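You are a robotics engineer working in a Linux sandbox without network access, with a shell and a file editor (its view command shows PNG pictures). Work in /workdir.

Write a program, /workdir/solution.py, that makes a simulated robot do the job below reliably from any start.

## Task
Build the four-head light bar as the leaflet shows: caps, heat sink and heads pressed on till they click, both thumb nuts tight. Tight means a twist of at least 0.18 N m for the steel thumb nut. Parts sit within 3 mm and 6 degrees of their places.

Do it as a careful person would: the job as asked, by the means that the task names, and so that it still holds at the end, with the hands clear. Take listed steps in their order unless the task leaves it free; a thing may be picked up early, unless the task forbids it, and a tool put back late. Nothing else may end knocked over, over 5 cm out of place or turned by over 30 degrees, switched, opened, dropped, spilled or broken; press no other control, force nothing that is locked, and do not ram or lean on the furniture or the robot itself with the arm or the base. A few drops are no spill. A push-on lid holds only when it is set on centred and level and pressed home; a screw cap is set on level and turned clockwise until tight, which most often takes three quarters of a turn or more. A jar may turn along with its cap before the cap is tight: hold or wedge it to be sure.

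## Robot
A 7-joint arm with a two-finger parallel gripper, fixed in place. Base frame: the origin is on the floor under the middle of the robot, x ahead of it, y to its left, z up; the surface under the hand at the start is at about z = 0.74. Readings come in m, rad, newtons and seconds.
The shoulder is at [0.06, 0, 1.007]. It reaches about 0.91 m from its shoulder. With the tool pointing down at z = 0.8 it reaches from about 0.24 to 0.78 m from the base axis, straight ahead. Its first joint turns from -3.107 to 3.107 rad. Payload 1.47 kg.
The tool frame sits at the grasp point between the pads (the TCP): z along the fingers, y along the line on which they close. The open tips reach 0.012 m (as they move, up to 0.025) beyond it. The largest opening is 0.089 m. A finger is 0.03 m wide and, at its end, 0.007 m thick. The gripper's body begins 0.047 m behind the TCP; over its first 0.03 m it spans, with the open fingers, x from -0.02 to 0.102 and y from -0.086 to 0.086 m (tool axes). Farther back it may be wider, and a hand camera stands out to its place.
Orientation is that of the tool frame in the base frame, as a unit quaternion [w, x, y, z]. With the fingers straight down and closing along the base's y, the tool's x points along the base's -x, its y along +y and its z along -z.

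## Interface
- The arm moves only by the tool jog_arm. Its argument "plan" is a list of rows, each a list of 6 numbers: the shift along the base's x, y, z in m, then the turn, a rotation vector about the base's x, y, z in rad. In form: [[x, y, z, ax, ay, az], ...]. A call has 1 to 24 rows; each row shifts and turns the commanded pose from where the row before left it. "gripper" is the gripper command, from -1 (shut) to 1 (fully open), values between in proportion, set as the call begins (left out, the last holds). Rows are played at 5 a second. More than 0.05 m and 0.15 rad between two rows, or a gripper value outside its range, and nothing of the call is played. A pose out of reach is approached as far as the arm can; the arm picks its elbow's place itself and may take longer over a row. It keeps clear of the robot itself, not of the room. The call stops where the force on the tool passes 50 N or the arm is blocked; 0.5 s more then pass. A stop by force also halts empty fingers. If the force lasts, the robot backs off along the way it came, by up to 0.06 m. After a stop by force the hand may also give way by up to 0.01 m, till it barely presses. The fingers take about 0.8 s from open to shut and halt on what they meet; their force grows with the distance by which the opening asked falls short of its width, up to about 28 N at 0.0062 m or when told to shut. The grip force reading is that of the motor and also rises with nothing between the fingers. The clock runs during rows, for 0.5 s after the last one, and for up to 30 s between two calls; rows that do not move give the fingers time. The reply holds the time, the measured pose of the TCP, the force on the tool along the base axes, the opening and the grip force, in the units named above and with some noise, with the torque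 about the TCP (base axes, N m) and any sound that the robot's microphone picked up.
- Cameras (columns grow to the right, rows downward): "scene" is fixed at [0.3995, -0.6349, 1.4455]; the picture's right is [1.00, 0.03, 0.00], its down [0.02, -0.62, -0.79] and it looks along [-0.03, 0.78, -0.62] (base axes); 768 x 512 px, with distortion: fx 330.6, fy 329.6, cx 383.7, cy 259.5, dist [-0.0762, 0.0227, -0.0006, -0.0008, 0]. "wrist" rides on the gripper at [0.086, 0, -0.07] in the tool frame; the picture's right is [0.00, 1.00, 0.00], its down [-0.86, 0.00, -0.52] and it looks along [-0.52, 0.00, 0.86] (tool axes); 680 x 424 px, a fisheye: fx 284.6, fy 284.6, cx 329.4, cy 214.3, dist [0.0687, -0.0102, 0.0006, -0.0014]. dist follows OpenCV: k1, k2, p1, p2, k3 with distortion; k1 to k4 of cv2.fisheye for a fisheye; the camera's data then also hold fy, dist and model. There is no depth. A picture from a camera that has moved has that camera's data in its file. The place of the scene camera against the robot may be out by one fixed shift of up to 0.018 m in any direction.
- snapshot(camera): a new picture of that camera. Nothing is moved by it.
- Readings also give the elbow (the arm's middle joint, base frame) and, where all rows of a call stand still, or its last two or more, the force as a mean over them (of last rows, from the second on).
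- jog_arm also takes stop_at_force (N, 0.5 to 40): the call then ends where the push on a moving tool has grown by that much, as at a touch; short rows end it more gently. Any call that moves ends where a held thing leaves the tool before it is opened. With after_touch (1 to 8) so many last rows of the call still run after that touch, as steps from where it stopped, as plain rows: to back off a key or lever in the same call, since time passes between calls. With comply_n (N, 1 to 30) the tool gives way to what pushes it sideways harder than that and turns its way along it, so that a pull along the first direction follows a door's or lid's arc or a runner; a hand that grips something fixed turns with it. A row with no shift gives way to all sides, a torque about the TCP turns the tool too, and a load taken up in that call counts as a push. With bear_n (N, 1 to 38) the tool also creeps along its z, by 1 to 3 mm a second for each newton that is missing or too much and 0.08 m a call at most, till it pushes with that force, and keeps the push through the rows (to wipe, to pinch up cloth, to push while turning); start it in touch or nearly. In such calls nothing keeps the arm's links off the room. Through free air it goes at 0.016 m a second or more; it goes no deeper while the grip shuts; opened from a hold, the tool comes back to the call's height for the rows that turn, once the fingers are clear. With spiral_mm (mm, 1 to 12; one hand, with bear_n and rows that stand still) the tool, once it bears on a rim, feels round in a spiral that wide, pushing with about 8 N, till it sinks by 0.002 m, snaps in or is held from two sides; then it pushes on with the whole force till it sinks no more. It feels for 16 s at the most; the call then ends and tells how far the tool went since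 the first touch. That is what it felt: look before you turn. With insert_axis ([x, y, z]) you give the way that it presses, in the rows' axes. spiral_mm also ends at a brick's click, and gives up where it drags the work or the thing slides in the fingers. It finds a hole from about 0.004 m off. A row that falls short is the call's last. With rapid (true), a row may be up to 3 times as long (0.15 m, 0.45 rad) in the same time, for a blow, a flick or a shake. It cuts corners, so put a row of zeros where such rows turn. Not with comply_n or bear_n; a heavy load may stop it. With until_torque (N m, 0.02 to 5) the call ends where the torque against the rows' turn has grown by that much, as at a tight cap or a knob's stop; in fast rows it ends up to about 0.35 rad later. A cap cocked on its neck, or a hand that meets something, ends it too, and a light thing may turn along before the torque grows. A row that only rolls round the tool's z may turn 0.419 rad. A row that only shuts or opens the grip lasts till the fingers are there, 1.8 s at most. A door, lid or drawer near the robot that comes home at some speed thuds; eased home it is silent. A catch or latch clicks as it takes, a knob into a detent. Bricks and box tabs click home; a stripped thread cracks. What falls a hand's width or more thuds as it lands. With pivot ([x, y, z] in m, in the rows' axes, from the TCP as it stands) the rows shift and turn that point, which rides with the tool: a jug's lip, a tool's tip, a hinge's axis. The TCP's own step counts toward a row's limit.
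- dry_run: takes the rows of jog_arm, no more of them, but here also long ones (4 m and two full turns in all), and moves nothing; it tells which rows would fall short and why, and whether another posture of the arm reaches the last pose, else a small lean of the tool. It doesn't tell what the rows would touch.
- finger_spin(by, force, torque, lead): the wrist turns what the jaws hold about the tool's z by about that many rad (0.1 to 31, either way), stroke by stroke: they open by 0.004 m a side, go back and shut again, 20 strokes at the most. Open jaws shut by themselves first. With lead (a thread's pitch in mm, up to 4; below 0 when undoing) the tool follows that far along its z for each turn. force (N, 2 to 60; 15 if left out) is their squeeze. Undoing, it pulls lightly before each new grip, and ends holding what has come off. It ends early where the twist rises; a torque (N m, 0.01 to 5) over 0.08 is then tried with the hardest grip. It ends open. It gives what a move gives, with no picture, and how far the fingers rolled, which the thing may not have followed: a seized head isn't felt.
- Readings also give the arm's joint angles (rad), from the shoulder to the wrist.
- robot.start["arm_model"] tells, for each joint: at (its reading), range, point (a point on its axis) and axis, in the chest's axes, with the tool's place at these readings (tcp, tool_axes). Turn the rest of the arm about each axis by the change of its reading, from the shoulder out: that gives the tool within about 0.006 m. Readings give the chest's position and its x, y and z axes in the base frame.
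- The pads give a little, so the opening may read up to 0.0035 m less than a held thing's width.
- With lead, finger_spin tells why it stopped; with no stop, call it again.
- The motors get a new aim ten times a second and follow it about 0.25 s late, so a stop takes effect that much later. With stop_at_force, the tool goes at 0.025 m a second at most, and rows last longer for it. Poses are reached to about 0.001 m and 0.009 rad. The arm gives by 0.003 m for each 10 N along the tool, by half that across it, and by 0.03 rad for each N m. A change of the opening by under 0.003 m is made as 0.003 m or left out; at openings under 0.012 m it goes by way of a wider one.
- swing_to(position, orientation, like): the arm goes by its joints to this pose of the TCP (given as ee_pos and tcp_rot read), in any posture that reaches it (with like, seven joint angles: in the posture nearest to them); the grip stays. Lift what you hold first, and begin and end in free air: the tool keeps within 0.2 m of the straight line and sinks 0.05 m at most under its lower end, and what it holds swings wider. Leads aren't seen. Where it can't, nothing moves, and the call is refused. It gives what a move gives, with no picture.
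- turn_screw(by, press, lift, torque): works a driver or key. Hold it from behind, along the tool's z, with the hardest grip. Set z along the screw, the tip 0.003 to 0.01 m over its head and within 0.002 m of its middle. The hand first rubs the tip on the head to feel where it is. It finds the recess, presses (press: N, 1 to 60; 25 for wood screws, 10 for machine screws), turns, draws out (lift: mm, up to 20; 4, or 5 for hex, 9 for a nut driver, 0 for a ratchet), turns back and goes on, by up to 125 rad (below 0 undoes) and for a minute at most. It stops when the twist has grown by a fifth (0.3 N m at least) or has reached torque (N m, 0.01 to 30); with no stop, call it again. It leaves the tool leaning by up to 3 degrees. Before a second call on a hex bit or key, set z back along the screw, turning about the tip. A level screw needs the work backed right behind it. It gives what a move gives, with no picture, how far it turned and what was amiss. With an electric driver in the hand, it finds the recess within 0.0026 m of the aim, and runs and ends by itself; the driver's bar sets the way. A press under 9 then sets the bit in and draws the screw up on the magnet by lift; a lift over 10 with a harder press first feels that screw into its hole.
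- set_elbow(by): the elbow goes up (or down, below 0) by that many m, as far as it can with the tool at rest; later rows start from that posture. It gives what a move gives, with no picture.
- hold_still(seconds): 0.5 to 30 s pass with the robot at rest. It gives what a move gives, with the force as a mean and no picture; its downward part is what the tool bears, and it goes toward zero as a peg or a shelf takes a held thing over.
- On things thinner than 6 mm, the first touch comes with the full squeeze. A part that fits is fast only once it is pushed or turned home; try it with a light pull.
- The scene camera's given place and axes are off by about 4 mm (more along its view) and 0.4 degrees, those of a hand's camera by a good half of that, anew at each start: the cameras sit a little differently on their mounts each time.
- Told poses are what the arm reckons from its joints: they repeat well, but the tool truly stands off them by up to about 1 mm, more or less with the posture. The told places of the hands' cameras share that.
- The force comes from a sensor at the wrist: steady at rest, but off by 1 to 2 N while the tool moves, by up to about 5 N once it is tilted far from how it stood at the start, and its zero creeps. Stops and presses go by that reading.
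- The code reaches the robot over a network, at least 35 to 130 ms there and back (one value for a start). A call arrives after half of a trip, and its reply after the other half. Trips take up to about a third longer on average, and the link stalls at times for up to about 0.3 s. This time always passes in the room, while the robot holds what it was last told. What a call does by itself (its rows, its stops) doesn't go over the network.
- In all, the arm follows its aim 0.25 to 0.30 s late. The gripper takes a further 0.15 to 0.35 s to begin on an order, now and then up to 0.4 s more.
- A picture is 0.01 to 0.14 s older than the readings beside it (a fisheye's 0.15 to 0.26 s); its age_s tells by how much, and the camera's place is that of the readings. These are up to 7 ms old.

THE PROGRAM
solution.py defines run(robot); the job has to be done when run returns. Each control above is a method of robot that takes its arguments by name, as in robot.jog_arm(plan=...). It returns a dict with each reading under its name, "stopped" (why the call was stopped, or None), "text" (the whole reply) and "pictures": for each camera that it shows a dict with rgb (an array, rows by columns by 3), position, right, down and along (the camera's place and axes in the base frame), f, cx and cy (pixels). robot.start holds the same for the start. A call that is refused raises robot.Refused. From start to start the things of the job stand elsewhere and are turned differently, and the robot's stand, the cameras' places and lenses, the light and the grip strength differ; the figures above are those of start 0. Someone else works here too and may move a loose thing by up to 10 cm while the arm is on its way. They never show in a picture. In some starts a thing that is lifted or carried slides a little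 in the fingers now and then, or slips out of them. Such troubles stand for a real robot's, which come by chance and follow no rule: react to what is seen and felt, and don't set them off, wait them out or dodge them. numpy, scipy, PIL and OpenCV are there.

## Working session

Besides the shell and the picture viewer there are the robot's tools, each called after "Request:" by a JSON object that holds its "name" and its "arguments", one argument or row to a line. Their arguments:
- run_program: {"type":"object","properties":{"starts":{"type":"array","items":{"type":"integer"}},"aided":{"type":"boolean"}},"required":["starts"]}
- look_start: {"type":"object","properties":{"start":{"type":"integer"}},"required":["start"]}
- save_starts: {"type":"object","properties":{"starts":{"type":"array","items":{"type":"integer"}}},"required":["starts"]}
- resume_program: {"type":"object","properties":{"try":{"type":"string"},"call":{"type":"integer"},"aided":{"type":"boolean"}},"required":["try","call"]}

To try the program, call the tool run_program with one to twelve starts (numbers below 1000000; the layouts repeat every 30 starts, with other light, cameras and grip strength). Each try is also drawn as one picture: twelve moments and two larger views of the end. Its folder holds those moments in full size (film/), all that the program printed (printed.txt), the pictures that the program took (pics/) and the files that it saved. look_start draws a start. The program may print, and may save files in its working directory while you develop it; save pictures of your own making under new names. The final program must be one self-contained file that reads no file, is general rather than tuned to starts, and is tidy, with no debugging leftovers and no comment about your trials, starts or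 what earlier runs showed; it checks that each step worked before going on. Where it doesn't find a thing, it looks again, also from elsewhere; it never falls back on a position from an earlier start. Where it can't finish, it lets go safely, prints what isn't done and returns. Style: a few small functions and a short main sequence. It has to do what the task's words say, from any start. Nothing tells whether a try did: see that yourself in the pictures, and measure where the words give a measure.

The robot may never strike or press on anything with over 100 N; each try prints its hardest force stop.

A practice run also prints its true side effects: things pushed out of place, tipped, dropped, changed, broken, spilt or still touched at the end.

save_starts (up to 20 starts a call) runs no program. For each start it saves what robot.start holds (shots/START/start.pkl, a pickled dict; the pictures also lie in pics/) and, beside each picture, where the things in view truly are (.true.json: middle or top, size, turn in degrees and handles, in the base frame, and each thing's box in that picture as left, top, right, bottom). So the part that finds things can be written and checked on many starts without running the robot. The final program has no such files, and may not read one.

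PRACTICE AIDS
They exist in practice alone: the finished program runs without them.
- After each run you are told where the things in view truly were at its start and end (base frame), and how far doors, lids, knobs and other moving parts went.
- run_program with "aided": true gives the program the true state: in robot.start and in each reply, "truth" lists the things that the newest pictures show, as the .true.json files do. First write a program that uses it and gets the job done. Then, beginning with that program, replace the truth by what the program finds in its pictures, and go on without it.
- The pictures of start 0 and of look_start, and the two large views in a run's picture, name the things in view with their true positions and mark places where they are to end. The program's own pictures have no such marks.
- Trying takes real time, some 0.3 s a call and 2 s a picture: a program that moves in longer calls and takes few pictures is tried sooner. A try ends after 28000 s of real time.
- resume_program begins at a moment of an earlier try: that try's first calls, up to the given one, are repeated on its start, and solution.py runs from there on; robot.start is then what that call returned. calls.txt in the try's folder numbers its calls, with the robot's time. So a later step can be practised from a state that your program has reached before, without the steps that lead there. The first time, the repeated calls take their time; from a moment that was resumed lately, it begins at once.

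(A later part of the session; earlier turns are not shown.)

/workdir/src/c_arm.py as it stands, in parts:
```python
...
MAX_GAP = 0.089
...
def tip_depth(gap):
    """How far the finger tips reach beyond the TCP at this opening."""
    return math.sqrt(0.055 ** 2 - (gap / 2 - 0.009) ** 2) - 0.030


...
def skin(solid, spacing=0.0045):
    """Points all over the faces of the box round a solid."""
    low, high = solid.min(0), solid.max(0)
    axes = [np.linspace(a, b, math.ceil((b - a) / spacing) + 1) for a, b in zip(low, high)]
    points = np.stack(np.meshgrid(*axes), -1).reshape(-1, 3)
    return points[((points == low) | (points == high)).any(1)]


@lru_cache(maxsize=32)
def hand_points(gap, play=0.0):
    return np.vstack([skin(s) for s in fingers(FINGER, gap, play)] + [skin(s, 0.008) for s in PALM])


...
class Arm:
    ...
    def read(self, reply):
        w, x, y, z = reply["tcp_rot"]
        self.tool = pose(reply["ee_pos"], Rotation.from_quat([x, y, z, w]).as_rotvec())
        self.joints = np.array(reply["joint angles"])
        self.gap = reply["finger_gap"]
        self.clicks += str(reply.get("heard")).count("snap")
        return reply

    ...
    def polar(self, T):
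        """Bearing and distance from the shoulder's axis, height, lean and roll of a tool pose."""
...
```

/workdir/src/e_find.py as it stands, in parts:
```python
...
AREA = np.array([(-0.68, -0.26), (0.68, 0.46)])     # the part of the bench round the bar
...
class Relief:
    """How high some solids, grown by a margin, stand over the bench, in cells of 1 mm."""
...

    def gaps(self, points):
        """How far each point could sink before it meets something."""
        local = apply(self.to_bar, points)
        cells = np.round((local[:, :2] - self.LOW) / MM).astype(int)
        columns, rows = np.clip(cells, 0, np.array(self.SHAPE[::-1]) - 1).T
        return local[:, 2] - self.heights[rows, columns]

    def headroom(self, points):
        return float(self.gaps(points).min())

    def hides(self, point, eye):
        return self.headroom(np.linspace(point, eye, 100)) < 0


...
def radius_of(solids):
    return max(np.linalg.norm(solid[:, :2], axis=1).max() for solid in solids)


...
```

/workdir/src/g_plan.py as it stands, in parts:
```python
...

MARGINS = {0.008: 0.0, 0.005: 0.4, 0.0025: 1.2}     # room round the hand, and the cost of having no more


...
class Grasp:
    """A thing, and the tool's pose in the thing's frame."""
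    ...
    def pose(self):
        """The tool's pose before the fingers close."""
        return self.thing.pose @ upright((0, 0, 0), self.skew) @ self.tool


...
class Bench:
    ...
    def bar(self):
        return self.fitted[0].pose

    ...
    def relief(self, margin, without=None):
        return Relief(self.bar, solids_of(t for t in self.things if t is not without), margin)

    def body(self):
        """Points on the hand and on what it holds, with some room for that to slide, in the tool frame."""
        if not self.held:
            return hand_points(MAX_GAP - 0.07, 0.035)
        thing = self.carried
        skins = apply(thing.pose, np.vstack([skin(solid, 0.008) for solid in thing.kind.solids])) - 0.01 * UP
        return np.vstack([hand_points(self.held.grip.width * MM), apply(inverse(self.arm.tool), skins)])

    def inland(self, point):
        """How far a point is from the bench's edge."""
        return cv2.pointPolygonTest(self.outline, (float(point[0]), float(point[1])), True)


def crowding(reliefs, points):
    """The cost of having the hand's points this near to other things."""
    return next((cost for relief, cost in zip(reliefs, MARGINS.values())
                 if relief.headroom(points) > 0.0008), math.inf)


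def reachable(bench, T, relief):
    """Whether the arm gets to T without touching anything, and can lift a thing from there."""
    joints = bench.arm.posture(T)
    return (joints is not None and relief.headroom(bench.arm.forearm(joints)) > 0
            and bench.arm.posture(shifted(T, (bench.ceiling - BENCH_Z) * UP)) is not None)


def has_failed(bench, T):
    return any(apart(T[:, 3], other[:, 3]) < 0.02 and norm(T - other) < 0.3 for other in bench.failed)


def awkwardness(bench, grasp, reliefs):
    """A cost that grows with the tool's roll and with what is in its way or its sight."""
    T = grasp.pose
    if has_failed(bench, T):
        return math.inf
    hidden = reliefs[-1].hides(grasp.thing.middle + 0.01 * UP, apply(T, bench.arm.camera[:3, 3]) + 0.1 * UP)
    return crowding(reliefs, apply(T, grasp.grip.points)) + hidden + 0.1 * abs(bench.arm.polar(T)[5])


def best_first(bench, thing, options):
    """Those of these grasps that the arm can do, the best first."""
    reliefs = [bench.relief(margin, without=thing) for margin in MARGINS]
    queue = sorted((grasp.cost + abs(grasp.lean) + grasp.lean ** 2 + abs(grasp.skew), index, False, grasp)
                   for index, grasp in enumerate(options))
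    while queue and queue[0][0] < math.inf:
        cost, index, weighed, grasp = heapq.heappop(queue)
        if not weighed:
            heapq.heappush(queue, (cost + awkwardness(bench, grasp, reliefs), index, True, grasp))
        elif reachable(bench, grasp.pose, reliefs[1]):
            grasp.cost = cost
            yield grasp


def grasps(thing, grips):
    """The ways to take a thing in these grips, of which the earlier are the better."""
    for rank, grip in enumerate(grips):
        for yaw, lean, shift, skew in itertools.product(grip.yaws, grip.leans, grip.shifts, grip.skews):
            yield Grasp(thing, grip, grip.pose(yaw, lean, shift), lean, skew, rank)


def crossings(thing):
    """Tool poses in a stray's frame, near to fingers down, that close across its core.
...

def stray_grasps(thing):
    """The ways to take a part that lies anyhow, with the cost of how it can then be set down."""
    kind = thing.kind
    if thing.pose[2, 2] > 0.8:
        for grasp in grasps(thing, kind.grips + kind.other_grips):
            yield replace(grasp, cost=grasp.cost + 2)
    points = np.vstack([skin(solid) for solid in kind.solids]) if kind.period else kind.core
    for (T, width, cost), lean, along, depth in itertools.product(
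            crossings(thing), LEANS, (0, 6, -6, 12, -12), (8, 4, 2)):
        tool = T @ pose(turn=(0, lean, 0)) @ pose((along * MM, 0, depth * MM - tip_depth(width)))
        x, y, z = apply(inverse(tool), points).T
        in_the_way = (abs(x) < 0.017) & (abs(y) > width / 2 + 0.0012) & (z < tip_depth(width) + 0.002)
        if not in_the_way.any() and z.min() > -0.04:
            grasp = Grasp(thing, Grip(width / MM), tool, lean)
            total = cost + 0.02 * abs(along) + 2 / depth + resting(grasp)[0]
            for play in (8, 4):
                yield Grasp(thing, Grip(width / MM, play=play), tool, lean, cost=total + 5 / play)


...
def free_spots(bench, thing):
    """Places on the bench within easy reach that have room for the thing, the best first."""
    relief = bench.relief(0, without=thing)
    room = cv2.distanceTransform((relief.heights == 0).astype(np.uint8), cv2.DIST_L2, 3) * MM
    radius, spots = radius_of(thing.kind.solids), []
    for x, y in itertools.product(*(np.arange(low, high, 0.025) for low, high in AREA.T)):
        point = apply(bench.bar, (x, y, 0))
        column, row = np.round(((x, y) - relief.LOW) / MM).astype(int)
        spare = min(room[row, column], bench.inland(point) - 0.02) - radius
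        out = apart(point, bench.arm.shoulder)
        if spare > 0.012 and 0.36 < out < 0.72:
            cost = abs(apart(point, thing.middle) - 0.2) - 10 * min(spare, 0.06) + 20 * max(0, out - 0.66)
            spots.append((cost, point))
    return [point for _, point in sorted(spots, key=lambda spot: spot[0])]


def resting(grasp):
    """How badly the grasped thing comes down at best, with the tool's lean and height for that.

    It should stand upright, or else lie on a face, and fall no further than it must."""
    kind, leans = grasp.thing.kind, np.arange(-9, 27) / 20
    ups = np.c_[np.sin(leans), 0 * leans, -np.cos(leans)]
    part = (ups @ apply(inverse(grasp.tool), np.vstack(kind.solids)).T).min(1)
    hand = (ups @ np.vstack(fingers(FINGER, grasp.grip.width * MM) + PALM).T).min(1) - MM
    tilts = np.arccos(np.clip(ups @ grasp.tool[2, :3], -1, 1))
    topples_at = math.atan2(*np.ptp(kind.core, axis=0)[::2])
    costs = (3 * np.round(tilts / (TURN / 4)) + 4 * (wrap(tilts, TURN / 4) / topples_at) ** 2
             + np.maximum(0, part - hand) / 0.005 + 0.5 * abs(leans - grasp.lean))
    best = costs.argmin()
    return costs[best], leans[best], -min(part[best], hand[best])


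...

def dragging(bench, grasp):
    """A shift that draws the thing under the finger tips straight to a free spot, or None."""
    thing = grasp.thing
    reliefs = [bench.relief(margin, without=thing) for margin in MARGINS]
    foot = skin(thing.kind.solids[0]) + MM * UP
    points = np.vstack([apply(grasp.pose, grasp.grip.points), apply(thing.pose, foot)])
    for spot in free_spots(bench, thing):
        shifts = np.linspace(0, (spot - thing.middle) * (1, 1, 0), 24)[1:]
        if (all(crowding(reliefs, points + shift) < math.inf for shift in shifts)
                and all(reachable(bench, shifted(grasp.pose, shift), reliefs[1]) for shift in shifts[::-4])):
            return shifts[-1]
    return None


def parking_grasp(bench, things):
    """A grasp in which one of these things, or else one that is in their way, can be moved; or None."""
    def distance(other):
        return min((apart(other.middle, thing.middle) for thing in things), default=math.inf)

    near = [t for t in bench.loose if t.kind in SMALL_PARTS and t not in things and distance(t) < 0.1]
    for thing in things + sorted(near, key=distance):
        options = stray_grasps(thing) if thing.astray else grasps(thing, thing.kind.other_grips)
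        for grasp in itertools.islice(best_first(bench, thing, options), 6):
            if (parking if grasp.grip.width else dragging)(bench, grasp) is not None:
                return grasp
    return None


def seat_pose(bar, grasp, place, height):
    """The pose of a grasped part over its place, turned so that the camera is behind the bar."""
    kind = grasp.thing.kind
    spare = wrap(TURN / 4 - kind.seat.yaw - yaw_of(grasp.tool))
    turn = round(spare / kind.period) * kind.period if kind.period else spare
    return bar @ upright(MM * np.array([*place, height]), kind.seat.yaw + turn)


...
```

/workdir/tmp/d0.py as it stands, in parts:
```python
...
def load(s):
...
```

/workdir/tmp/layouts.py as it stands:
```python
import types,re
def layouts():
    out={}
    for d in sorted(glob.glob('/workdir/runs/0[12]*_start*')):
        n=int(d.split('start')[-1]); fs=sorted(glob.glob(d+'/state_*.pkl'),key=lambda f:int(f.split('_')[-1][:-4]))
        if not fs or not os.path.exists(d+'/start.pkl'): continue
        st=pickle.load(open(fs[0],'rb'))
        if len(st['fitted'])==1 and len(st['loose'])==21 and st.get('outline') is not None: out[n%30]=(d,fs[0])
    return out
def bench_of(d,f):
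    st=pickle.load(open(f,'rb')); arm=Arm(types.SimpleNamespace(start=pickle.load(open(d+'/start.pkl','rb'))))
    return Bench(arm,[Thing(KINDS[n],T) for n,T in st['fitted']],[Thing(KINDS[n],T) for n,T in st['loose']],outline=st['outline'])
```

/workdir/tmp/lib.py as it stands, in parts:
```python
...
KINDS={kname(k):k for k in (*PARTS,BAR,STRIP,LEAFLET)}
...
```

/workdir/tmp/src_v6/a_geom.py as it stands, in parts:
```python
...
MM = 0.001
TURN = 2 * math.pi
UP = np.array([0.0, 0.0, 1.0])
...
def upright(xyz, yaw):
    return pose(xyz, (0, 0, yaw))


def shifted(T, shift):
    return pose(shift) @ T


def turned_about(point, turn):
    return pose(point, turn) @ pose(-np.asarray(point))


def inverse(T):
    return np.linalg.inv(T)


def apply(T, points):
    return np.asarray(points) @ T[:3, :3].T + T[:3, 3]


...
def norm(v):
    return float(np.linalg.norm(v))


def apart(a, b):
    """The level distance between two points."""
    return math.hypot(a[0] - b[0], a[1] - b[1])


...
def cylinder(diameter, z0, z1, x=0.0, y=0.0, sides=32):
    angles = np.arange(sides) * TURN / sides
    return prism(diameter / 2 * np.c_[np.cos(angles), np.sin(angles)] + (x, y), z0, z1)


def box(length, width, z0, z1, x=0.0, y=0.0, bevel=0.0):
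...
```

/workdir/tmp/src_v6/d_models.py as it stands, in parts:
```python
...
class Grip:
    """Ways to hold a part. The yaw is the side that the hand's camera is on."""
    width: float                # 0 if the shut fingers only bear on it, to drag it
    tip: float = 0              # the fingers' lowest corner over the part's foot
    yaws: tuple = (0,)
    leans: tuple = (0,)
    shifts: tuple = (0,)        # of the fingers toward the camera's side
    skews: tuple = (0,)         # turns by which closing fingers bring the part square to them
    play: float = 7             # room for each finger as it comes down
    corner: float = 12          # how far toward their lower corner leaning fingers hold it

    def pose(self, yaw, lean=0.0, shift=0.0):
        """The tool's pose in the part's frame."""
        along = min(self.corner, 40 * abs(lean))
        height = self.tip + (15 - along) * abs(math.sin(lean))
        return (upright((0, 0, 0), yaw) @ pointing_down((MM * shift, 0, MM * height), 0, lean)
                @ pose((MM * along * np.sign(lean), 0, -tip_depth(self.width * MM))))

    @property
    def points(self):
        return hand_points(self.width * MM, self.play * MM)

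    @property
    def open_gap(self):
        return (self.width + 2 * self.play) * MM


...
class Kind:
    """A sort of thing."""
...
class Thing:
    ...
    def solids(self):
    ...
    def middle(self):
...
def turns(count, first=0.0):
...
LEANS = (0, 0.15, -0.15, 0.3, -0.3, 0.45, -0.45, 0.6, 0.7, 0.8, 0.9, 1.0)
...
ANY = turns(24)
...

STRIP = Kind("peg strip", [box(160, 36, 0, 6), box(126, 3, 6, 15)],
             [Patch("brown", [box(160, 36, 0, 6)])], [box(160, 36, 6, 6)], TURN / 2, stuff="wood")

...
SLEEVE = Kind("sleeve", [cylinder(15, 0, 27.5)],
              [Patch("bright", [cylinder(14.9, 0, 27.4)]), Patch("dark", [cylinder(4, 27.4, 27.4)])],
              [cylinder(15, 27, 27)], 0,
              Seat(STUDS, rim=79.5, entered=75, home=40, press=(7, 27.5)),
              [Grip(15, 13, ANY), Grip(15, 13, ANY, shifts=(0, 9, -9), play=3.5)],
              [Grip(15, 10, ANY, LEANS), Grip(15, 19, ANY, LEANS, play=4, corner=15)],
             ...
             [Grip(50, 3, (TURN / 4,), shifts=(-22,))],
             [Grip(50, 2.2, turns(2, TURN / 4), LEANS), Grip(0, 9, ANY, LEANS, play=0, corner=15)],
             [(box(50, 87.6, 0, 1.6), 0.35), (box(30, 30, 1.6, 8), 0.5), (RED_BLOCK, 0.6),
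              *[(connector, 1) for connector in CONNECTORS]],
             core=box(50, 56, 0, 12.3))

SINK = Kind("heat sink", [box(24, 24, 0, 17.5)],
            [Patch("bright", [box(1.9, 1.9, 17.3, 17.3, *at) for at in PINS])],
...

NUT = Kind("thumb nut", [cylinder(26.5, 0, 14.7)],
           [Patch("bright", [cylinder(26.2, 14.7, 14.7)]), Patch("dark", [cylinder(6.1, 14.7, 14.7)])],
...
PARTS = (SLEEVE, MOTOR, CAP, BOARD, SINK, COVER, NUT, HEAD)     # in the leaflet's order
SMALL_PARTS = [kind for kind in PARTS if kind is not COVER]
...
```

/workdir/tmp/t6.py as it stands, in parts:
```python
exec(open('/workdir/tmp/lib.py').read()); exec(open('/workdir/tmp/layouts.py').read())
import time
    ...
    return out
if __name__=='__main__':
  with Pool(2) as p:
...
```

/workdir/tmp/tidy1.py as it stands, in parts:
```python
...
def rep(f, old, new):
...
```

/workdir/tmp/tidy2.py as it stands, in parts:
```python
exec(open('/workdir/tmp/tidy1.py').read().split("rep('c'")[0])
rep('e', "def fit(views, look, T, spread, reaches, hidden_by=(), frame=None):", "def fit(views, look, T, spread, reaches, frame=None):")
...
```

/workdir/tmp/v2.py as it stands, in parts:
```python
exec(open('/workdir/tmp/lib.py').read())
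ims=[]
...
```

View /workdir/tmp/v2.png

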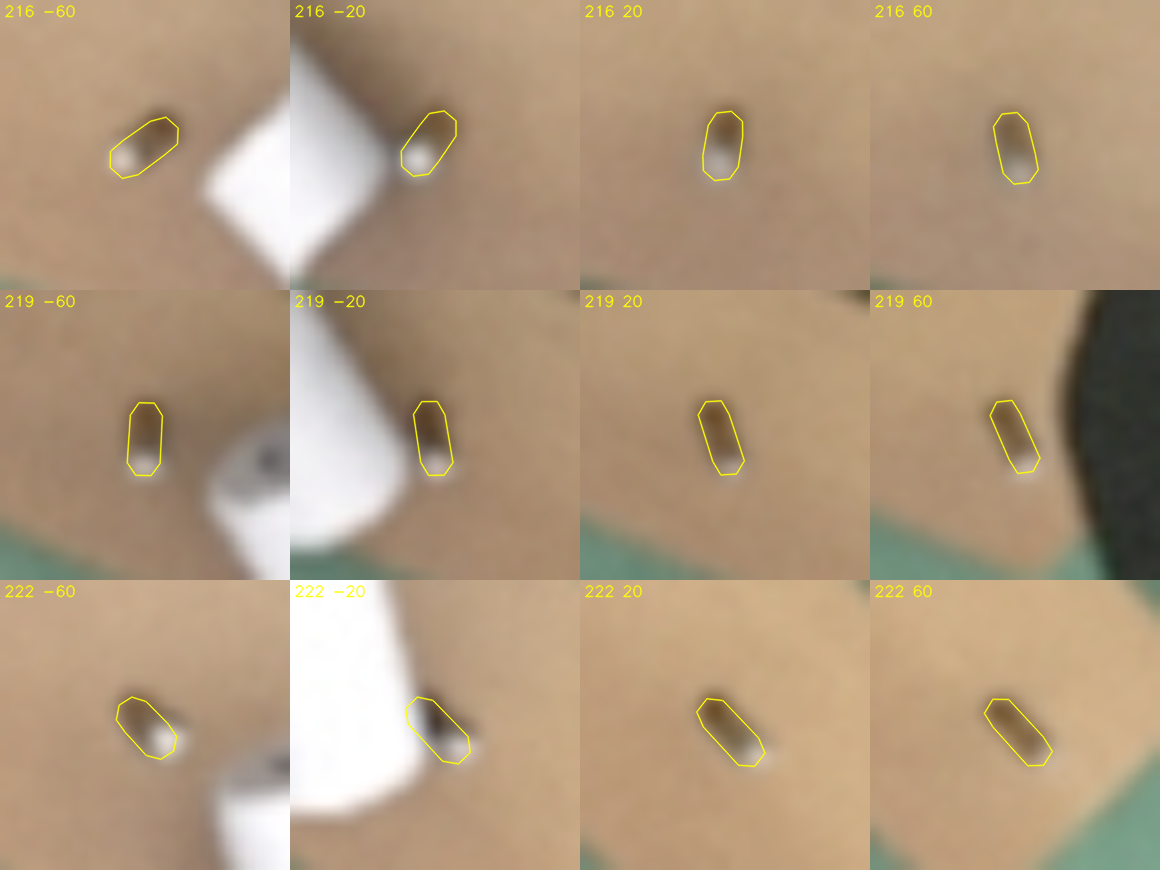

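```bash
cd /workdir; cat > tmp/mc.py <<'E'
exec(open('/workdir/tmp/lib.py').read()); exec(open('/workdir/tmp/layouts.py').read())
import time
from multiprocessing import Pool
L=pickle.load(open('/workdir/tmp/L.pkl','rb')) if os.path.exists('/workdir/tmp/L.pkl') else layouts()
pickle.dump(L,open('/workdir/tmp/L.pkl','wb'))
def staged(k,kind,n=0):
    b=bench_of(*L[k])
    for other in PARTS[:PARTS.index(kind)]:
        b.loose=[t for t in b.loose if t.kind is not other]
        b.fitted+=[Thing(other,b.bar@upright(MM*np.array([*p,other.seat.home-other.seat.thread]),other.seat.yaw)) for p in other.seat.places]
    b.fitted+=[Thing(kind,b.bar@upright(MM*np.array([*p,kind.seat.home-kind.seat.thread]),kind.seat.yaw)) for p in kind.seat.places[:n]]
    b.loose=[t for t in b.loose if t.kind not in SMALL_PARTS]
    return b
def surface(kind,sp=0.0015):
    pts=[]
    for s in kind.solids:
        h=ConvexHull(s)
        for a,b,c in h.points[h.simplices]:
            n=max(1,math.ceil(max(norm(a-b),norm(b-c),norm(a-c))/sp))
            pts+=[(a*i+b*j+c*(n-i-j))/n for i in range(n+1) for j in range(n+1-i)]
    pts=np.array(pts); _,i=np.unique(np.round(pts/sp),axis=0,return_index=True)
    return np.vstack([pts[i],*kind.solids])-kind.middle
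TRUE_STRIP=[box(160,36,0,6),*[cylinder(3,6,15,x) for x in (-60,-20,20,60)]]
def rest(b,kind,rng,pts):
    sol=[apply(t.pose,s) for t in b.things for s in (TRUE_STRIP if t.kind is STRIP else t.kind.solids)]
    rel=Relief(b.bar,sol)
    p=apply(b.bar,(rng.uniform(-0.25,0.25),rng.uniform(-0.15,0.1),0))
    tilt=rng.choice([0,TURN/4,TURN/2],p=(0.2,0.7,0.1) if kind is SLEEVE else (0.5,0.3,0.2))
    R=Rotation.from_euler('zyz',(rng.integers(4)*TURN/4,tilt,rng.uniform(0,TURN))).as_matrix()
    def h(R,p): return -rel.gaps(pts@R.T+p).min()
    best=h(R,p)
    for i in range(500):
        s=0.0012*rng.lognormal(0,0.7)
        R2=Rotation.from_rotvec(rng.normal(0,s/(0.4*kind.size),3)*(rng.random()<0.8)).as_matrix()@R; p2=p+rng.normal(0,s,3)*(1,1,0)
        e=h(R2,p2)
        if e<best-0.1*norm(p2-p)-1e-6: best,R,p=e,R2,p2
    if kind is SLEEVE and R[2,2]<0: R=R*(1,-1,-1)
    T=np.eye(4); T[:3,:3]=R; T[:3,3]=p+best*UP-R@kind.middle
    return T
def make(a):
    name,i=a; kind=KINDS[name]; rng=np.random.default_rng(i); k=sorted(L)[i%len(L)]; n=int(rng.integers(len(kind.seat.places)))
    b=staged(k,kind,n); T=rest(b,kind,rng,surface(kind,kind.size/22))
    return (name,k,n,T)
def case(c):
    name,k,n,T=c; kind=KINDS[name]; b=staged(k,kind,n); th=Thing(kind,T,True); b.loose.append(th); return b,th
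def describe(b,th):
    R=inverse(b.bar)@th.pose
    return f"{th.kind.name} {np.round(apply(inverse(b.bar),th.middle)/MM).astype(int).tolist()} tilt{math.degrees(math.acos(np.clip(R[2,2],-1,1))):.0f} ax{math.degrees(math.atan2(R[1,2],R[0,2])):.0f} d{apart(th.middle,b.arm.shoulder):.2f}"
if __name__=='__main__' and sys.argv[1]=='make':
    with Pool(2) as p: cases=p.map(make,[(n,i) for n,c in (('sleeve',150),('cap',120),('motor',60),('board',40),('heat sink',60),('thumb nut',60),('head',60)) for i in range(c)])
    pickle.dump(cases,open('/workdir/tmp/cases.pkl','wb'))
E
cat > tmp/mc2.py <<'E'
import sys; argv=sys.argv; sys.argv=['','']
exec(open('/workdir/tmp/mc.py').read())
cases=pickle.load(open('/workdir/tmp/cases.pkl','rb'))
def one(i):
    b,th=case(cases[i]); t=time.time()
    g=next(best_first(b,th,stray_grasps(th)),None)
    return i,describe(b,th),g and (round(g.cost,1),round(g.grip.width,1),g.grip.play,g.lean,g.skew),round(time.time()-t,1)
idx=[i for i,c in enumerate(cases) if len(argv)<3 or c[0] in argv[2:] or str(i) in argv[2:]]
with Pool(2) as p: res=p.map(one,idx,1)
pickle.dump(res,open(f'/workdir/tmp/res_{argv[1]}.pkl','wb'))
for r in res:
    if not r[2]: print(r)
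for n in KINDS:
    rs=[r for r in res if cases[r[0]][0]==n]
    if rs: print(n,sum(not r[2] for r in rs),'of',len(rs),'time',np.mean([r[3] for r in rs]).round(1),max(r[3] for r in rs))
E
export OMP_NUM_THREADS=1 OPENBLAS_NUM_THREADS=1; time python tmp/mc.py make; time python tmp/mc2.py a
```

```text
Still running in the background as job /tmp/bash_jobs.1000/06b7b01075bc (pid 14123).
real	1m18.997s
user	2m25.903s
sys	0m4.834s
```

```bash
cat /tmp/bash_jobs.1000/06b7b01075bc/stdout /tmp/bash_jobs.1000/06b7b01075bc/stderr; ps aux | grep mc2 | head
```

```text
real	1m18.997s
user	2m25.903s
sys	0m4.834s
agent    14343  0.0  0.0   4320  2628 ?        S    01:48   0:00 grep mc2
```

```bash
cat /tmp/bash_jobs.1000/06b7b01075bc/stdout; cd /workdir; cat > tmp/p1.py <<'E'
import sys; argv=sys.argv; sys.argv=['','']
exec(open('/workdir/tmp/mc.py').read())
cases=pickle.load(open('/workdir/tmp/cases.pkl','rb'))
for i in (0,1,150,151,270,330,370,430,490):
    b,th=case(cases[i]); t=time.process_time(); gs=list(stray_grasps(th)); t1=time.process_time()
    g=next(best_first(b,th,gs),None)
    print(describe(b,th),len(gs),round(t1-t,1),round(time.process_time()-t1,1),g and round(g.cost,1),flush=True)
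E
export OMP_NUM_THREADS=1 OPENBLAS_NUM_THREADS=1; timeout 300 python tmp/p1.py
```

```text
sleeve [-113, -140, 8] tilt90 ax105 d0.47 9360 4.9 3.6 5.0
sleeve [226, -117, 7] tilt90 ax105 d0.40 9360 5.1 2.2 4.5
cap [-115, -140, 7] tilt0 ax6 d0.47 17952 9.6 2.4 1.6
cap [225, -114, 7] tilt180 ax-48 d0.40 17280 9.6 0.9 5.8
motor [-117, -144, 21] tilt8 ax-82 d0.46 3260 2.2 0.2 1.5
board [82, -103, 6] tilt0 ax-155 d0.43 3193 2.1 0.2 1.4
heat sink [68, -83, 9] tilt0 ax6 d0.45 6016 3.2 1.0 1.7
thumb nut [-115, -140, 7] tilt0 ax6 d0.47 17952 9.9 3.5 1.6
head [-115, -143, 29] tilt7 ax-90 d0.46 6008 3.4 0.1 1.2
```

```bash
cat /tmp/bash_jobs.1000/06b7b01075bc/stdout; ps aux | grep mc2 | head -3
```

```text
(no output)
```

```bash
kill -- -$(cat /tmp/bash_jobs.1000/06b7b01075bc/pid); cd /workdir; cat > tmp/mc3.py <<'E'
import sys; argv=sys.argv; sys.argv=['','']
exec(open('/workdir/tmp/mc.py').read())
cases=pickle.load(open('/workdir/tmp/cases.pkl','rb'))
import random
def feas(b,th,margin,alongs,depths,plays,leans=LEANS):
    kind=th.kind; rel=b.relief(margin,without=th); r5=b.relief(0.005,without=th)
    if th.pose[2,2]>0.8:
        for g in grasps(th,kind.grips+kind.other_grips):
            if g.grip.width and rel.headroom(apply(g.pose,g.grip.points))>0.0008 and reachable(b,g.pose,r5): return True
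    points=np.vstack([skin(s) for s in kind.solids]) if kind.period else kind.core
    opts=list(itertools.product(list(crossings(th)),leans,alongs,depths)); random.Random(0).shuffle(opts)
    for (T,width,cost),lean,along,depth in opts:
        tool=T@pose(turn=(0,lean,0))@pose((along*MM,0,depth*MM-tip_depth(width)))
        P=th.pose@tool; tip=tip_depth(width)
        if rel.headroom(apply(P,[(x,y,tip) for x in (-0.015,0,0.015) for y in (-width/2-0.004,width/2+0.004)]))<0.0008: continue
        if rel.headroom(apply(P,hand_points(round(width,4),plays*MM)))<=0.0008: continue
        x,y,z=apply(inverse(tool),points).T
        if ((abs(x)<0.017)&(abs(y)>width/2+0.0012)&(z<tip+0.002)).any() or z.min()<=-0.04: continue
        if reachable(b,P,r5): return True
    return False
RAIL=list(STRIP.solids)
def one(i):
    b,th=case(cases[i]); t=time.time(); out=0
    STRIP.solids=RAIL
    if not feas(b,th,0.0025,(0,6,-6,12,-12),(8,4,2),4):
        STRIP.solids=TRUE_STRIP; out=1
        if not feas(b,th,0.0025,(0,6,-6,12,-12),(8,4,2),4):
            out=2
            if not feas(b,th,0.001,(0,4,-4,8,-8,12,-12),(6,4,2,1),2.5): out=3
    if out: print(i,describe(b,th),out,round(time.time()-t,1),flush=True)
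    return out
with Pool(2) as p: res=p.map(one,range(len(cases)),1)
pickle.dump(res,open('/workdir/tmp/res3.pkl','wb'))
for n in KINDS:
    rs=[r for r,c in zip(res,cases) if c[0]==n]
    if rs: print(n,len(rs),np.bincount(rs,minlength=4))
E
export OMP_NUM_THREADS=1 OPENBLAS_NUM_THREADS=1; time timeout 560 python tmp/mc3.py > tmp/mc3.out; grep -E " [23] [0-9.]+$|\[ ?[0-9]+ +[0-9]+ +[0-9]+ +[0-9]+\]" tmp/mc3.out | sort -n
```

```text
board 40 [25  0  4 11]
cap 120 [86  1  8 25]
head 60 [60  0  0  0]
heat sink 60 [39  1  6 14]
motor 60 [58  0  0  2]
sleeve 150 [111   0   9  30]
thumb nut 60 [57  1  0  2]
2 sleeve [-104, 67, 8] tilt90 ax-72 d0.60 3 4.0
4 sleeve [-12, 89, 8] tilt90 ax-34 d0.57 2 4.7
5 sleeve [156, -26, 47] tilt90 ax161 d0.55 2 3.8
13 sleeve [174, 72, 8] tilt90 ax101 d0.55 2 3.2
17 sleeve [-174, -14, 48] tilt90 ax-58 d0.53 3 4.4
28 sleeve [203, 63, 8] tilt90 ax-2 d0.67 3 5.1
33 sleeve [34, 77, 8] tilt90 ax-58 d0.62 3 6.0
36 sleeve [-51, 73, 8] tilt90 ax-24 d0.61 3 6.3
42 sleeve [-38, 65, 8] tilt90 ax169 d0.44 3 3.5
44 sleeve [-131, -71, 8] tilt90 ax-27 d0.44 3 4.8
45 sleeve [16, 67, 8] tilt90 ax166 d0.62 3 4.3
49 sleeve [41, -71, 7] tilt90 ax143 d0.46 2 4.1
50 sleeve [173, -24, 48] tilt90 ax1 d0.39 3 5.7
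51 sleeve [-109, -72, 8] tilt90 ax160 d0.36 3 6.3
57 sleeve [-14, 68, 8] tilt90 ax73 d0.55 2 3.3
67 sleeve [-179, -15, 48] tilt90 ax94 d0.49 3 5.0
68 sleeve [171, 26, 48] tilt90 ax-172 d0.53 3 5.5
69 sleeve [5, 63, 14] tilt0 ax164 d0.57 3 11.3
73 sleeve [-110, -67, 8] tilt90 ax34 d0.48 3 6.3
75 sleeve [-173, 16, 47] tilt90 ax66 d0.66 3 5.5
86 sleeve [-177, 6, 47] tilt90 ax72 d0.55 3 5.7
88 sleeve [115, 61, 14] tilt0 ax-66 d0.65 3 10.5
91 sleeve [204, 70, 7] tilt90 ax-147 d0.57 3 6.4
102 sleeve [48, 65, 7] tilt90 ax163 d0.44 3 3.8
111 sleeve [-162, -26, 48] tilt90 ax180 d0.40 3 5.9
112 sleeve [171, 63, 14] tilt0 ax-152 d0.54 3 10.9
114 sleeve [-179, -42, 47] tilt90 ax82 d0.45 3 5.6
116 sleeve [190, 82, 7] tilt90 ax50 d0.59 3 6.2
117 sleeve [-178, -2, 47] tilt90 ax-76 d0.55 3 4.0
119 sleeve [119, 74, 8] tilt90 ax23 d0.60 3 5.7
122 sleeve [-164, -71, 8] tilt90 ax22 d0.51 2 4.5
124 sleeve [143, 92, 8] tilt90 ax-34 d0.57 3 5.9
127 sleeve [-137, -69, 7] tilt90 ax-49 d0.43 2 3.8
129 sleeve [-136, 71, 8] tilt90 ax178 d0.64 3 4.1
132 sleeve [152, 36, 47] tilt90 ax31 d0.44 2 3.4
135 sleeve [-112, 71, 14] tilt0 ax98 d0.67 3 10.7
137 sleeve [-125, -70, 8] tilt90 ax-134 d0.47 3 4.5
138 sleeve [126, -18, 48] tilt90 ax87 d0.55 2 3.7
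145 sleeve [-116, 68, 8] tilt90 ax47 d0.63 3 5.3
152 cap [-94, 64, 7] tilt0 ax10 d0.59 3 10.3
155 cap [155, -24, 47] tilt0 ax-114 d0.55 2 6.4
159 cap [-135, 8, 48] tilt91 ax-82 d0.59 3 3.7
164 cap [-70, 26, 47] tilt180 ax-132 d0.52 3 9.9
165 cap [158, -64, 7] tilt0 ax33 d0.46 2 7.6
167 cap [-181, -10, 47] tilt1 ax62 d0.54 3 10.3
172 cap [-152, -133, 7] tilt90 ax-124 d0.46 2 4.0
176 cap [-133, -133, 7] tilt90 ax-22 d0.40 2 3.4
178 cap [202, 63, 7] tilt0 ax163 d0.67 3 10.8
182 cap [25, -63, 7] tilt90 ax130 d0.43 3 4.9
188 cap [-132, 37, 47] tilt90 ax37 d0.56 3 4.5
192 cap [-31, 65, 7] tilt90 ax124 d0.44 3 5.0
194 cap [-130, -62, 7] tilt90 ax-69 d0.45 3 4.5
195 cap [19, 60, 7] tilt90 ax-82 d0.61 3 3.7
197 cap [143, -60, 7] tilt90 ax-7 d0.54 2 3.0
200 cap [174, -14, 47] tilt90 ax127 d0.40 3 4.4
211 cap [136, 18, 47] tilt90 ax-114 d0.50 3 4.8
212 cap [131, 59, 7] tilt0 ax124 d0.53 3 10.0
217 cap [-180, -25, 47] tilt0 ax133 d0.48 3 10.8
218 cap [174, 18, 47] tilt90 ax36 d0.53 3 4.8
219 cap [13, 66, 7] tilt90 ax-98 d0.57 3 4.9
225 cap [-173, 16, 47] tilt90 ax66 d0.66 3 4.7
226 cap [245, 22, 7] tilt90 ax108 d0.49 3 3.8
238 cap [115, 60, 7] tilt90 ax-176 d0.65 3 3.9
239 cap [135, 33, 47] tilt0 ax3 d0.56 2 6.4
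241 cap [206, 62, 7] tilt1 ax-109 d0.56 2 7.2
251 cap [-70, 46, 47] tilt90 ax-164 d0.63 2 3.8
252 cap [46, 61, 7] tilt0 ax-82 d0.44 3 9.6
261 cap [-165, -24, 47] tilt90 ax6 d0.40 3 5.0
262 cap [170, 63, 7] tilt90 ax-87 d0.54 3 4.2
264 cap [-179, -41, 47] tilt90 ax-100 d0.45 3 4.5
265 cap [64, -21, 47] tilt180 ax74 d0.50 3 9.0
267 cap [-178, 6, 47] tilt90 ax170 d0.56 3 4.7
272 motor [-125, 65, 67] tilt47 ax124 d0.61 3 5.0
303 motor [32, 74, 42] tilt44 ax88 d0.62 3 4.8
335 board [165, 71, 25] tilt90 ax95 d0.65 2 5.5
336 board [25, -89, 6] tilt0 ax-167 d0.44 3 5.7
337 board [50, 69, 26] tilt108 ax90 d0.57 3 6.3
340 board [228, -98, 6] tilt180 ax-179 d0.38 2 2.9
341 board [-162, -48, 60] tilt37 ax-167 d0.60 3 5.4
345 board [84, 70, 58] tilt8 ax-91 d0.61 3 5.7
346 board [14, -89, 16] tilt25 ax-74 d0.34 2 4.9
348 board [-32, 73, 24] tilt53 ax91 d0.58 3 3.4
349 board [-44, 86, 6] tilt0 ax125 d0.61 3 4.1
353 board [131, 21, 74] tilt38 ax-0 d0.50 3 8.2
354 board [-87, -67, 26] tilt75 ax-93 d0.43 3 7.1
355 board [-170, -150, 6] tilt0 ax2 d0.46 3 4.3
357 board [92, -96, 6] tilt0 ax102 d0.38 2 3.3
368 board [15, -80, 7] tilt179 ax119 d0.41 3 2.5
369 board [4, -12, 46] tilt0 ax-165 d0.50 3 4.5
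372 heat sink [-119, -75, 9] tilt180 ax-56 d0.48 3 3.6
375 heat sink [155, 68, 12] tilt90 ax109 d0.64 3 3.7
377 heat sink [50, 67, 12] tilt89 ax107 d0.57 3 2.0
381 heat sink [-173, -32, 52] tilt90 ax163 d0.62 3 3.3
383 heat sink [184, 75, 9] tilt180 ax-123 d0.55 2 2.5
388 heat sink [-51, 33, 49] tilt0 ax97 d0.54 3 4.2
390 heat sink [-148, -33, 52] tilt90 ax-135 d0.37 2 2.2
391 heat sink [136, 7, 57] tilt86 ax-1 d0.52 3 2.4
398 heat sink [172, 64, 14] tilt95 ax82 d0.66 3 1.9
400 heat sink [-130, -46, 49] tilt0 ax33 d0.55 2 1.7
402 heat sink [-161, -32, 49] tilt0 ax130 d0.54 3 5.2
403 heat sink [-41, -32, 49] tilt0 ax142 d0.55 3 3.8
405 heat sink [-72, -36, 49] tilt180 ax165 d0.57 2 1.1
406 heat sink [-149, -69, 9] tilt180 ax-82 d0.50 3 1.9
410 heat sink [140, 26, 52] tilt90 ax177 d0.50 3 2.0
415 heat sink [43, -27, 52] tilt90 ax-81 d0.52 3 2.7
417 heat sink [141, 73, 9] tilt0 ax-138 d0.66 3 3.7
418 heat sink [-54, -30, 52] tilt90 ax-93 d0.47 2 3.5
422 heat sink [66, -23, 52] tilt90 ax-47 d0.46 3 2.5
428 heat sink [-95, 70, 9] tilt0 ax163 d0.65 2 1.6
436 thumb nut [-85, -70, 7] tilt0 ax-58 d0.48 3 8.8
472 thumb nut [-35, 72, 13] tilt90 ax133 d0.45 3 6.1
real	5m23.571s
user	10m14.994s
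sys	0m0.850s
```

```bash
cd /workdir; cat > tmp/slips.py <<'E'
import glob,re
for d in sorted(glob.glob('runs/0*_start*')):
    try: L=open(d+'/log.txt').read().splitlines()
    except FileNotFoundError: continue
    if any('DROP' in l for l in L): continue
    for i,l in enumerate(L):
        m=re.search(r'TROUBLE the (.*) slipped out',l)
        if m:
            k=m[1]; rel=re.search(r'slip (\[.*?\])',L[i-1]); rel=[round(x) for x in eval(rel[1])[:3]] if rel else None
            best=None
            for l2 in L[i+1:]:
                if ' take ' in l2 or 'TROUBLE' in l2: break
                e=re.search(r'examine '+k+r' \[.*?\] (\[.*\])',l2)
                if e:
                    try:
                        for o in eval(e[1].split(' TRUE')[0]):
                            if best is None or o[0]>best[0]: best=o
                    except Exception: pass
            print(d[5:],k,rel,'->',best)
E
python tmp/slips.py; grep -l "15.3" tmp/*.py tmp/src_v*/c_arm.py | head; grep -h "^FINGER =" tmp/src_v*/c_arm.py runs/*/solution.py | uniq -c
```

```text
016_start60 cover None -> None
016_start67 cover None -> None
016_start74 head None -> None
016_start81 heat sink None -> None
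017_start100 cap [91, -114, 39] -> None
017_start100 head [67, -57, 128] -> None
017_start100 head [53, 85, 115] -> None
017_start100 head [244, 164, 22] -> None
017_start100 head [322, -85, 30] -> None
017_start103 motor [404, -41, 22] -> None
017_start103 head [64, 139, 85] -> None
017_start96 motor [-261, 57, 109] -> None
022_start180 motor [-301, -141, 23] -> (0.85, [-348.0, -123.0, 17.0], 0, False)
022_start182 motor [-385, -82, 22] -> (0.85, [-434.0, -69.0, 17.0], 0, False)
022_start184 motor [-390, 54, 23] -> (0.75, [-409.0, 105.0, 17.0], 0, False)
022_start184 cover [6, 118, 112] -> (1.0, [16.0, 156.0, 36.0], 0, False)
022_start187 sleeve [-166, -113, 53] -> (1.06, [-199.0, -125.0, 14.0], 0, False)
022_start187 motor [-377, -11, 22] -> (0.81, [-411.0, 29.0, 17.0], 0, False)
022_start187 motor [-371, -11, 23] -> (0.79, [-412.0, 29.0, 17.0], 0, False)
022_start187 cover [0, 137, 97] -> (0.94, [7.0, 139.0, 36.0], 0, False)
022_start188 sleeve [-39, -112, 50] -> (1.04, [-10.0, -141.0, 14.0], 0, False)
024_start251 sleeve [-155, -31, 127] -> (0.97, [-51.0, -72.0, 8.0], 89, True)
024_start254 sleeve [-87, -116, 40] -> (0.82, [-143.0, -106.0, 14.0], 89, True)
024_start256 motor [-381, -133, 22] -> (0.85, [-423.0, -99.0, 17.0], 0, False)
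024_start256 cap [-129, -86, 85] -> (0.82, [-154.0, -111.0, 13.0], 0, False)
024_start258 thumb nut [74, -145, 27] -> (0.99, [112.0, -145.0, 7.0], 0, False)
024_start259 cap [20, -93, 24] -> (1.08, [25.0, -84.0, 6.0], 178, True)
024_start259 board [-1, -1, 46] -> (0.83, [-0.0, 0.0, 54.0], 0, True)
024_start259 heat sink [-163, -145, 31] -> (0.75, [-125.0, -140.0, 9.0], 0, False)
tmp/tri1.py
tmp/src_v1/c_arm.py
tmp/src_v2/c_arm.py
tmp/src_v3/c_arm.py
tmp/src_v4/c_arm.py
tmp/src_v5/c_arm.py
tmp/src_v6/c_arm.py
    112 FINGER = ((30, 7.5, 0, 6), (30, 15.3, 6, 41), (31, 20, 41, 46), (31, 26, 46, 52), (31, 42, 52, 100))
```

```bash
cd /workdir; cp -r src tmp/src_v7; cat > tmp/ed1.py <<'E'
exec(open('/workdir/tmp/tidy1.py').read().split("rep('c'")[0])
rep('c', "@lru_cache(maxsize=32)\ndef hand_points", "@lru_cache(maxsize=256)\ndef hand_points")
rep('d', """    width: float                # 0 if the shut fingers only bear on it, to drag it
""", """    width: float
""")
rep('d', """    corner: float = 12          # how far toward their lower corner leaning fingers hold it
""", """    corner: float = 12          # how far toward their lower corner leaning fingers hold it
    slack: float = 0            # how much wider it is for as long as it stays askew
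    drags: bool = False         # the finger tips don't close on it, but bear on its top
""")
rep('d', """STRIP = Kind("peg strip", [box(160, 36, 0, 6), box(126, 3, 6, 15)],
""", """STRIP = Kind("peg strip", [box(160, 36, 0, 6), *[cylinder(3, 6, 15, x, sides=6) for x in (-60, -20, 20, 60)]],
""")
rep('d', """             [Grip(50, 2.2, turns(2, TURN / 4), LEANS), Grip(0, 9, ANY, LEANS, play=0, corner=15)],
""", """             [Grip(50, 2.2, turns(2, TURN / 4), LEANS),
              Grip(0, 9, ANY, LEANS, play=0, corner=15, drags=True)],
""")
rep('e', """    def gaps(self, points):
        \"\"\"How far each point could sink before it meets something.\"\"\"
        local = apply(self.to_bar, points)
        cells = np.round((local[:, :2] - self.LOW) / MM).astype(int)
        columns, rows = np.clip(cells, 0, np.array(self.SHAPE[::-1]) - 1).T
        return local[:, 2] - self.heights[rows, columns]
""", """    def cells(self, points):
        cells = np.round((apply(self.to_bar, points)[:, :2] - self.LOW) / MM).astype(int)
        return tuple(np.clip(cells[:, ::-1], 0, np.array(self.SHAPE) - 1).T)

    def gaps(self, points):
        \"\"\"How far each point could sink before it meets something.\"\"\"
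        return np.asarray(points)[:, 2] + self.to_bar[2, 3] - self.heights[self.cells(points)]

    def room(self, points, level):
        \"\"\"How far each point is from the nearest place that is not about at this level.\"\"\"
        even = (self.heights < level + 0.003) & (self.heights > level - 0.01)
        return cv2.distanceTransform(even.astype(np.uint8), cv2.DIST_L2, 3)[self.cells(points)] * MM
""")
rep('g', """MARGINS = {0.008: 0.0, 0.005: 0.4, 0.0025: 1.2}     # room round the hand, and the cost of having no more
""", """# Room round the hand, and the cost of having no more. The least is only for getting at a stray.
MARGINS = {0.008: 0.0, 0.005: 0.4, 0.0025: 1.2, 0.001: 5.0}
""")
rep('g', """        return self.thing.pose @ upright((0, 0, 0), self.skew) @ self.tool
""", """        return turned_about(self.thing.middle, self.skew * UP) @ self.thing.pose @ self.tool
""")
rep('g', """    def body(self):
""", """    def reliefs(self, thing):
        \"\"\"All but this thing, grown by each of the margins.\"\"\"
        return [self.relief(margin, without=thing) for margin in MARGINS if thing.astray or margin > 0.002]

    def body(self):
""")
rep('g', """    return next((cost for relief, cost in zip(reliefs, MARGINS.values())
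                 if relief.headroom(points) > 0.0008), math.inf)
""", """    least = math.inf
    for relief, cost in reversed(list(zip(reliefs, MARGINS.values()))):
        if relief.headroom(points) < 0.0008:
            break
        least = cost
    return least
""")
rep('g', """    T = grasp.pose
    if has_failed(bench, T):
        return math.inf
    hidden = reliefs[-1].hides(grasp.thing.middle + 0.01 * UP, apply(T, bench.arm.camera[:3, 3]) + 0.1 * UP)
    return crowding(reliefs, apply(T, grasp.grip.points)) + hidden + 0.1 * abs(bench.arm.polar(T)[5])
""", """    T = grasp.pose
    cost = crowding(reliefs, apply(T, grasp.grip.points))
    if cost == math.inf or has_failed(bench, T):
        return math.inf
    hidden = reliefs[2].hides(grasp.thing.middle + 0.01 * UP, apply(T, bench.arm.camera[:3, 3]) + 0.1 * UP)
    return cost + hidden + 0.1 * abs(bench.arm.polar(T)[5])
""")
rep('g', """    reliefs = [bench.relief(margin, without=thing) for margin in MARGINS]
    queue =""", """    reliefs = bench.reliefs(thing)
    queue =""")
rep('g', """    reliefs = [bench.relief(margin, without=thing) for margin in MARGINS]
    again =""", """    reliefs = bench.reliefs(thing)
    again =""")
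rep('g', """def stray_grasps(thing):
""", """def skewings(thing, across):
    \"\"\"Turns of the fingers away from this line across a stray, each with how much wider it is then.\"\"\"
    corners, across = np.vstack(thing.solids), thing.pose[:3, :3] @ across
    yield 0.0, 0
    for skew in np.arange(-4, 5) / 5 * (abs(across[2]) < 0.15):
        slack = round((np.ptp(corners @ apply(upright((0, 0, 0), skew), across)) - np.ptp(corners @ across)) / MM)
        if slack > 0:
            yield skew, slack


def stray_grasps(thing):
""")
rep('g', """    for (T, width, cost), lean, along, depth in itertools.product(
            crossings(thing), LEANS, (0, 6, -6, 12, -12), (8, 4, 2)):
        tool = T @ pose(turn=(0, lean, 0)) @ pose((along * MM, 0, depth * MM - tip_depth(width)))
        x, y, z = apply(inverse(tool), points).T
        in_the_way = (abs(x) < 0.017) & (abs(y) > width / 2 + 0.0012) & (z < tip_depth(width) + 0.002)
        if not in_the_way.any() and z.min() > -0.04:
            grasp = Grasp(thing, Grip(width / MM), tool, lean)
            total = cost + 0.02 * abs(along) + 2 / depth + resting(grasp)[0]
            for play in (8, 4):
                yield Grasp(thing, Grip(width / MM, play=play), tool, lean, cost=total + 5 / play)
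""", """    for T, width, cost in crossings(thing):
        grips = [(Grip(round(width / MM, 1), play=play + slack / 2, slack=slack), skew, 3 * bool(skew) + 5 / play)
                 for (skew, slack), play in itertools.product(skewings(thing, T[:3, 1]), (8, 4, 2))]
        for lean, along, depth in itertools.product(LEANS, (0, 6, -6, 12, -12), (8, 4, 2)):
            tool = T @ pose(turn=(0, lean, 0)) @ pose((along * MM, 0, depth * MM - tip_depth(width)))
            x, y, z = apply(inverse(tool), points).T
            in_the_way = (abs(x) < 0.017) & (abs(y) > width / 2 + 0.0012) & (z < tip_depth(width) + 0.002)
            if not in_the_way.any() and z.min() > -0.04:
                total = cost + 0.02 * abs(along) + 2 / depth + resting(Grasp(thing, grips[0][0], tool, lean))[0]
                yield from (Grasp(thing, grip, tool, lean, skew, total + extra)
                            for grip, skew, extra in grips if not skew or grip.open_gap < MAX_GAP)


def touches(thing):
    \"\"\"The ways to lay both finger tips, or one of them, on the top of a stray.\"\"\"
    top = inverse(thing.pose) @ pose((*thing.middle[:2], np.vstack(thing.solids)[:, 2].max()))
    for opening, side in ((0, 0), *itertools.product((25, 45, 70), (-1, 1))):
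        grip = Grip(opening, play=0, drags=True)
        for yaw, lean, shift in itertools.product(ANY, LEANS[:5], (0, 10, -10)):
            tool = top @ grip.pose(yaw, lean, shift) @ pose((0, side * (opening / 2 + 3.5) * MM, 0))
            yield Grasp(thing, grip, tool, lean, cost=abs(side) + 2 * abs(lean) + 0.05 * abs(shift))
""")
rep('g', """    relief = bench.relief(0, without=thing)
    room = cv2.distanceTransform((relief.heights == 0).astype(np.uint8), cv2.DIST_L2, 3) * MM
    radius, spots = radius_of(thing.kind.solids), []
    for x, y in itertools.product(*(np.arange(low, high, 0.025) for low, high in AREA.T)):
        point = apply(bench.bar, (x, y, 0))
        column, row = np.round(((x, y) - relief.LOW) / MM).astype(int)
        spare = min(room[row, column], bench.inland(point) - 0.02) - radius
""", """    points = apply(bench.bar, list(itertools.product(*(np.arange(*span, 0.025) for span in AREA.T), [0])))
    radius, spots = radius_of(thing.kind.solids), []
    for point, room in zip(points, bench.relief(0, without=thing).room(points, 0)):
        spare = min(room, bench.inland(point) - 0.02) - radius
""")
rep('g', """def resting(grasp):
""", """def roomier_spots(bench, thing):
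    \"\"\"Places near by, on the level that a stray lies on, with more room round them, the best first.\"\"\"
    level = np.vstack(thing.solids)[:, 2].min() - bench.bar[2, 3]
    shifts = np.array([(0, 0, 0)] + [(far * math.cos(yaw), far * math.sin(yaw), 0)
                                     for far in (0.012, 0.025, 0.04, 0.06, 0.09, 0.14) for yaw in turns(48)])
    spots = thing.middle + shifts
    worth = np.minimum(bench.relief(0, without=thing).room(spots, level), 0.05) - 0.03 * np.hypot(*shifts.T[:2])
    return [spots[i] for i in np.argsort(-worth) if worth[i] > worth[0] + 0.002 and bench.inland(spots[i]) > 0.06]


def resting(grasp):
""")
s=open('/workdir/src/g_plan.py').read()
old=s[s.index("def dragging(bench, grasp):"):s.index("def seat_pose(")]
rep('g', old, '''def dragging(bench, grasp):
    """A shift that draws the thing under the finger tips straight to a better place, or None."""
    thing, hand = grasp.thing, apply(grasp.pose, grasp.grip.points)
    reliefs = bench.reliefs(thing)
    body = apply(thing.pose, skin(thing.kind.solids[0])) + MM * UP
    if thing.astray:
        body += 0.5 * (thing.middle - body)
    for spot in (roomier_spots if thing.astray else free_spots)(bench, thing):
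        shifts = np.linspace(0, (spot - thing.middle) * (1, 1, 0), 24)[1:]
        if (all(reliefs[-1].headroom(points + shift) > 0 for points in (body, hand) for shift in shifts)
                and all(reachable(bench, shifted(grasp.pose, shift), reliefs[1]) for shift in shifts[::-4])):
            return shifts[-1]
    return None


def parking_grasp(bench, things):
    """A grasp in which one of these things, or else one that is in their way, can be moved; or None."""
    def distance(other):
        return min((apart(other.middle, thing.middle) for thing in things), default=math.inf)

    near = [t for t in bench.loose if t.kind in SMALL_PARTS and t not in things and distance(t) < 0.1]
    for thing in things + sorted(near, key=distance):
        ways = [stray_grasps(thing), touches(thing)] if thing.astray else [grasps(thing, thing.kind.other_grips)]
        for options, count in zip(ways, (6, 60)):
            for grasp in itertools.islice(best_first(bench, thing, options), count):
                if (dragging if grasp.grip.drags else parking)(bench, grasp) is not None:
                    return grasp
    return None


''')
E
python tmp/ed1.py; cat > tmp/mc4.py <<'E'
import sys; argv=sys.argv; sys.argv=['','']
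exec(open('/workdir/tmp/mc.py').read())
cases=pickle.load(open('/workdir/tmp/cases.pkl','rb')); old=pickle.load(open('/workdir/tmp/res3.pkl','rb'))
def one(i):
    b,th=case(cases[i]); t=time.time()
    g=parking_grasp(b,[th])
    what='NONE' if g is None else (f"drag w{g.grip.width} {np.round(b.bar[:3,:3].T@dragging(b,g)/MM)[:2]}" if g.grip.drags else f"grasp w{g.grip.width} p{g.grip.play} sl{g.grip.slack} sk{g.skew:.1f}")+f" l{g.lean} c{g.cost:.1f}"
    print(i,describe(b,th),what,round(time.time()-t),flush=True)
idx=[int(a) for a in argv[1:] if a.isdigit()] or [i for i,c in enumerate(cases) if old[i]>=2 and c[0] in argv[1:]]
with Pool(2) as p: p.map(one,idx,1)
E
export OMP_NUM_THREADS=1 OPENBLAS_NUM_THREADS=1; time timeout 500 python tmp/mc4.py 44 51 17 42 182 167 372 402
```

```text
44 sleeve [-131, -71, 8] tilt90 ax-27 d0.44 grasp w27.5 p10.0 sl4 sk0.6 l0.15 c10.1 30
51 sleeve [-109, -72, 8] tilt90 ax160 d0.36 drag w0 [-90.   0.] l0 c0.7 51
17 sleeve [-174, -14, 48] tilt90 ax-58 d0.53 drag w45 [ 15. -20.] l0 c2.0 47
182 cap [25, -63, 7] tilt90 ax130 d0.43 grasp w13.5 p11.0 sl6 sk0.8 l0 c8.8 17
42 sleeve [-38, 65, 8] tilt90 ax169 d0.44 NONE 45
372 heat sink [-119, -75, 9] tilt180 ax-56 d0.48 grasp w24.0 p11.5 sl7 sk-0.4 l0 c9.7 15
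167 cap [-181, -10, 47] tilt1 ax62 d0.54 drag w70 [ 10. -23.] l0.3 c7.5 34
402 heat sink [-161, -32, 49] tilt0 ax130 d0.54 NONE 87
real	3m19.546s
user	5m17.833s
sys	0m1.501s
```

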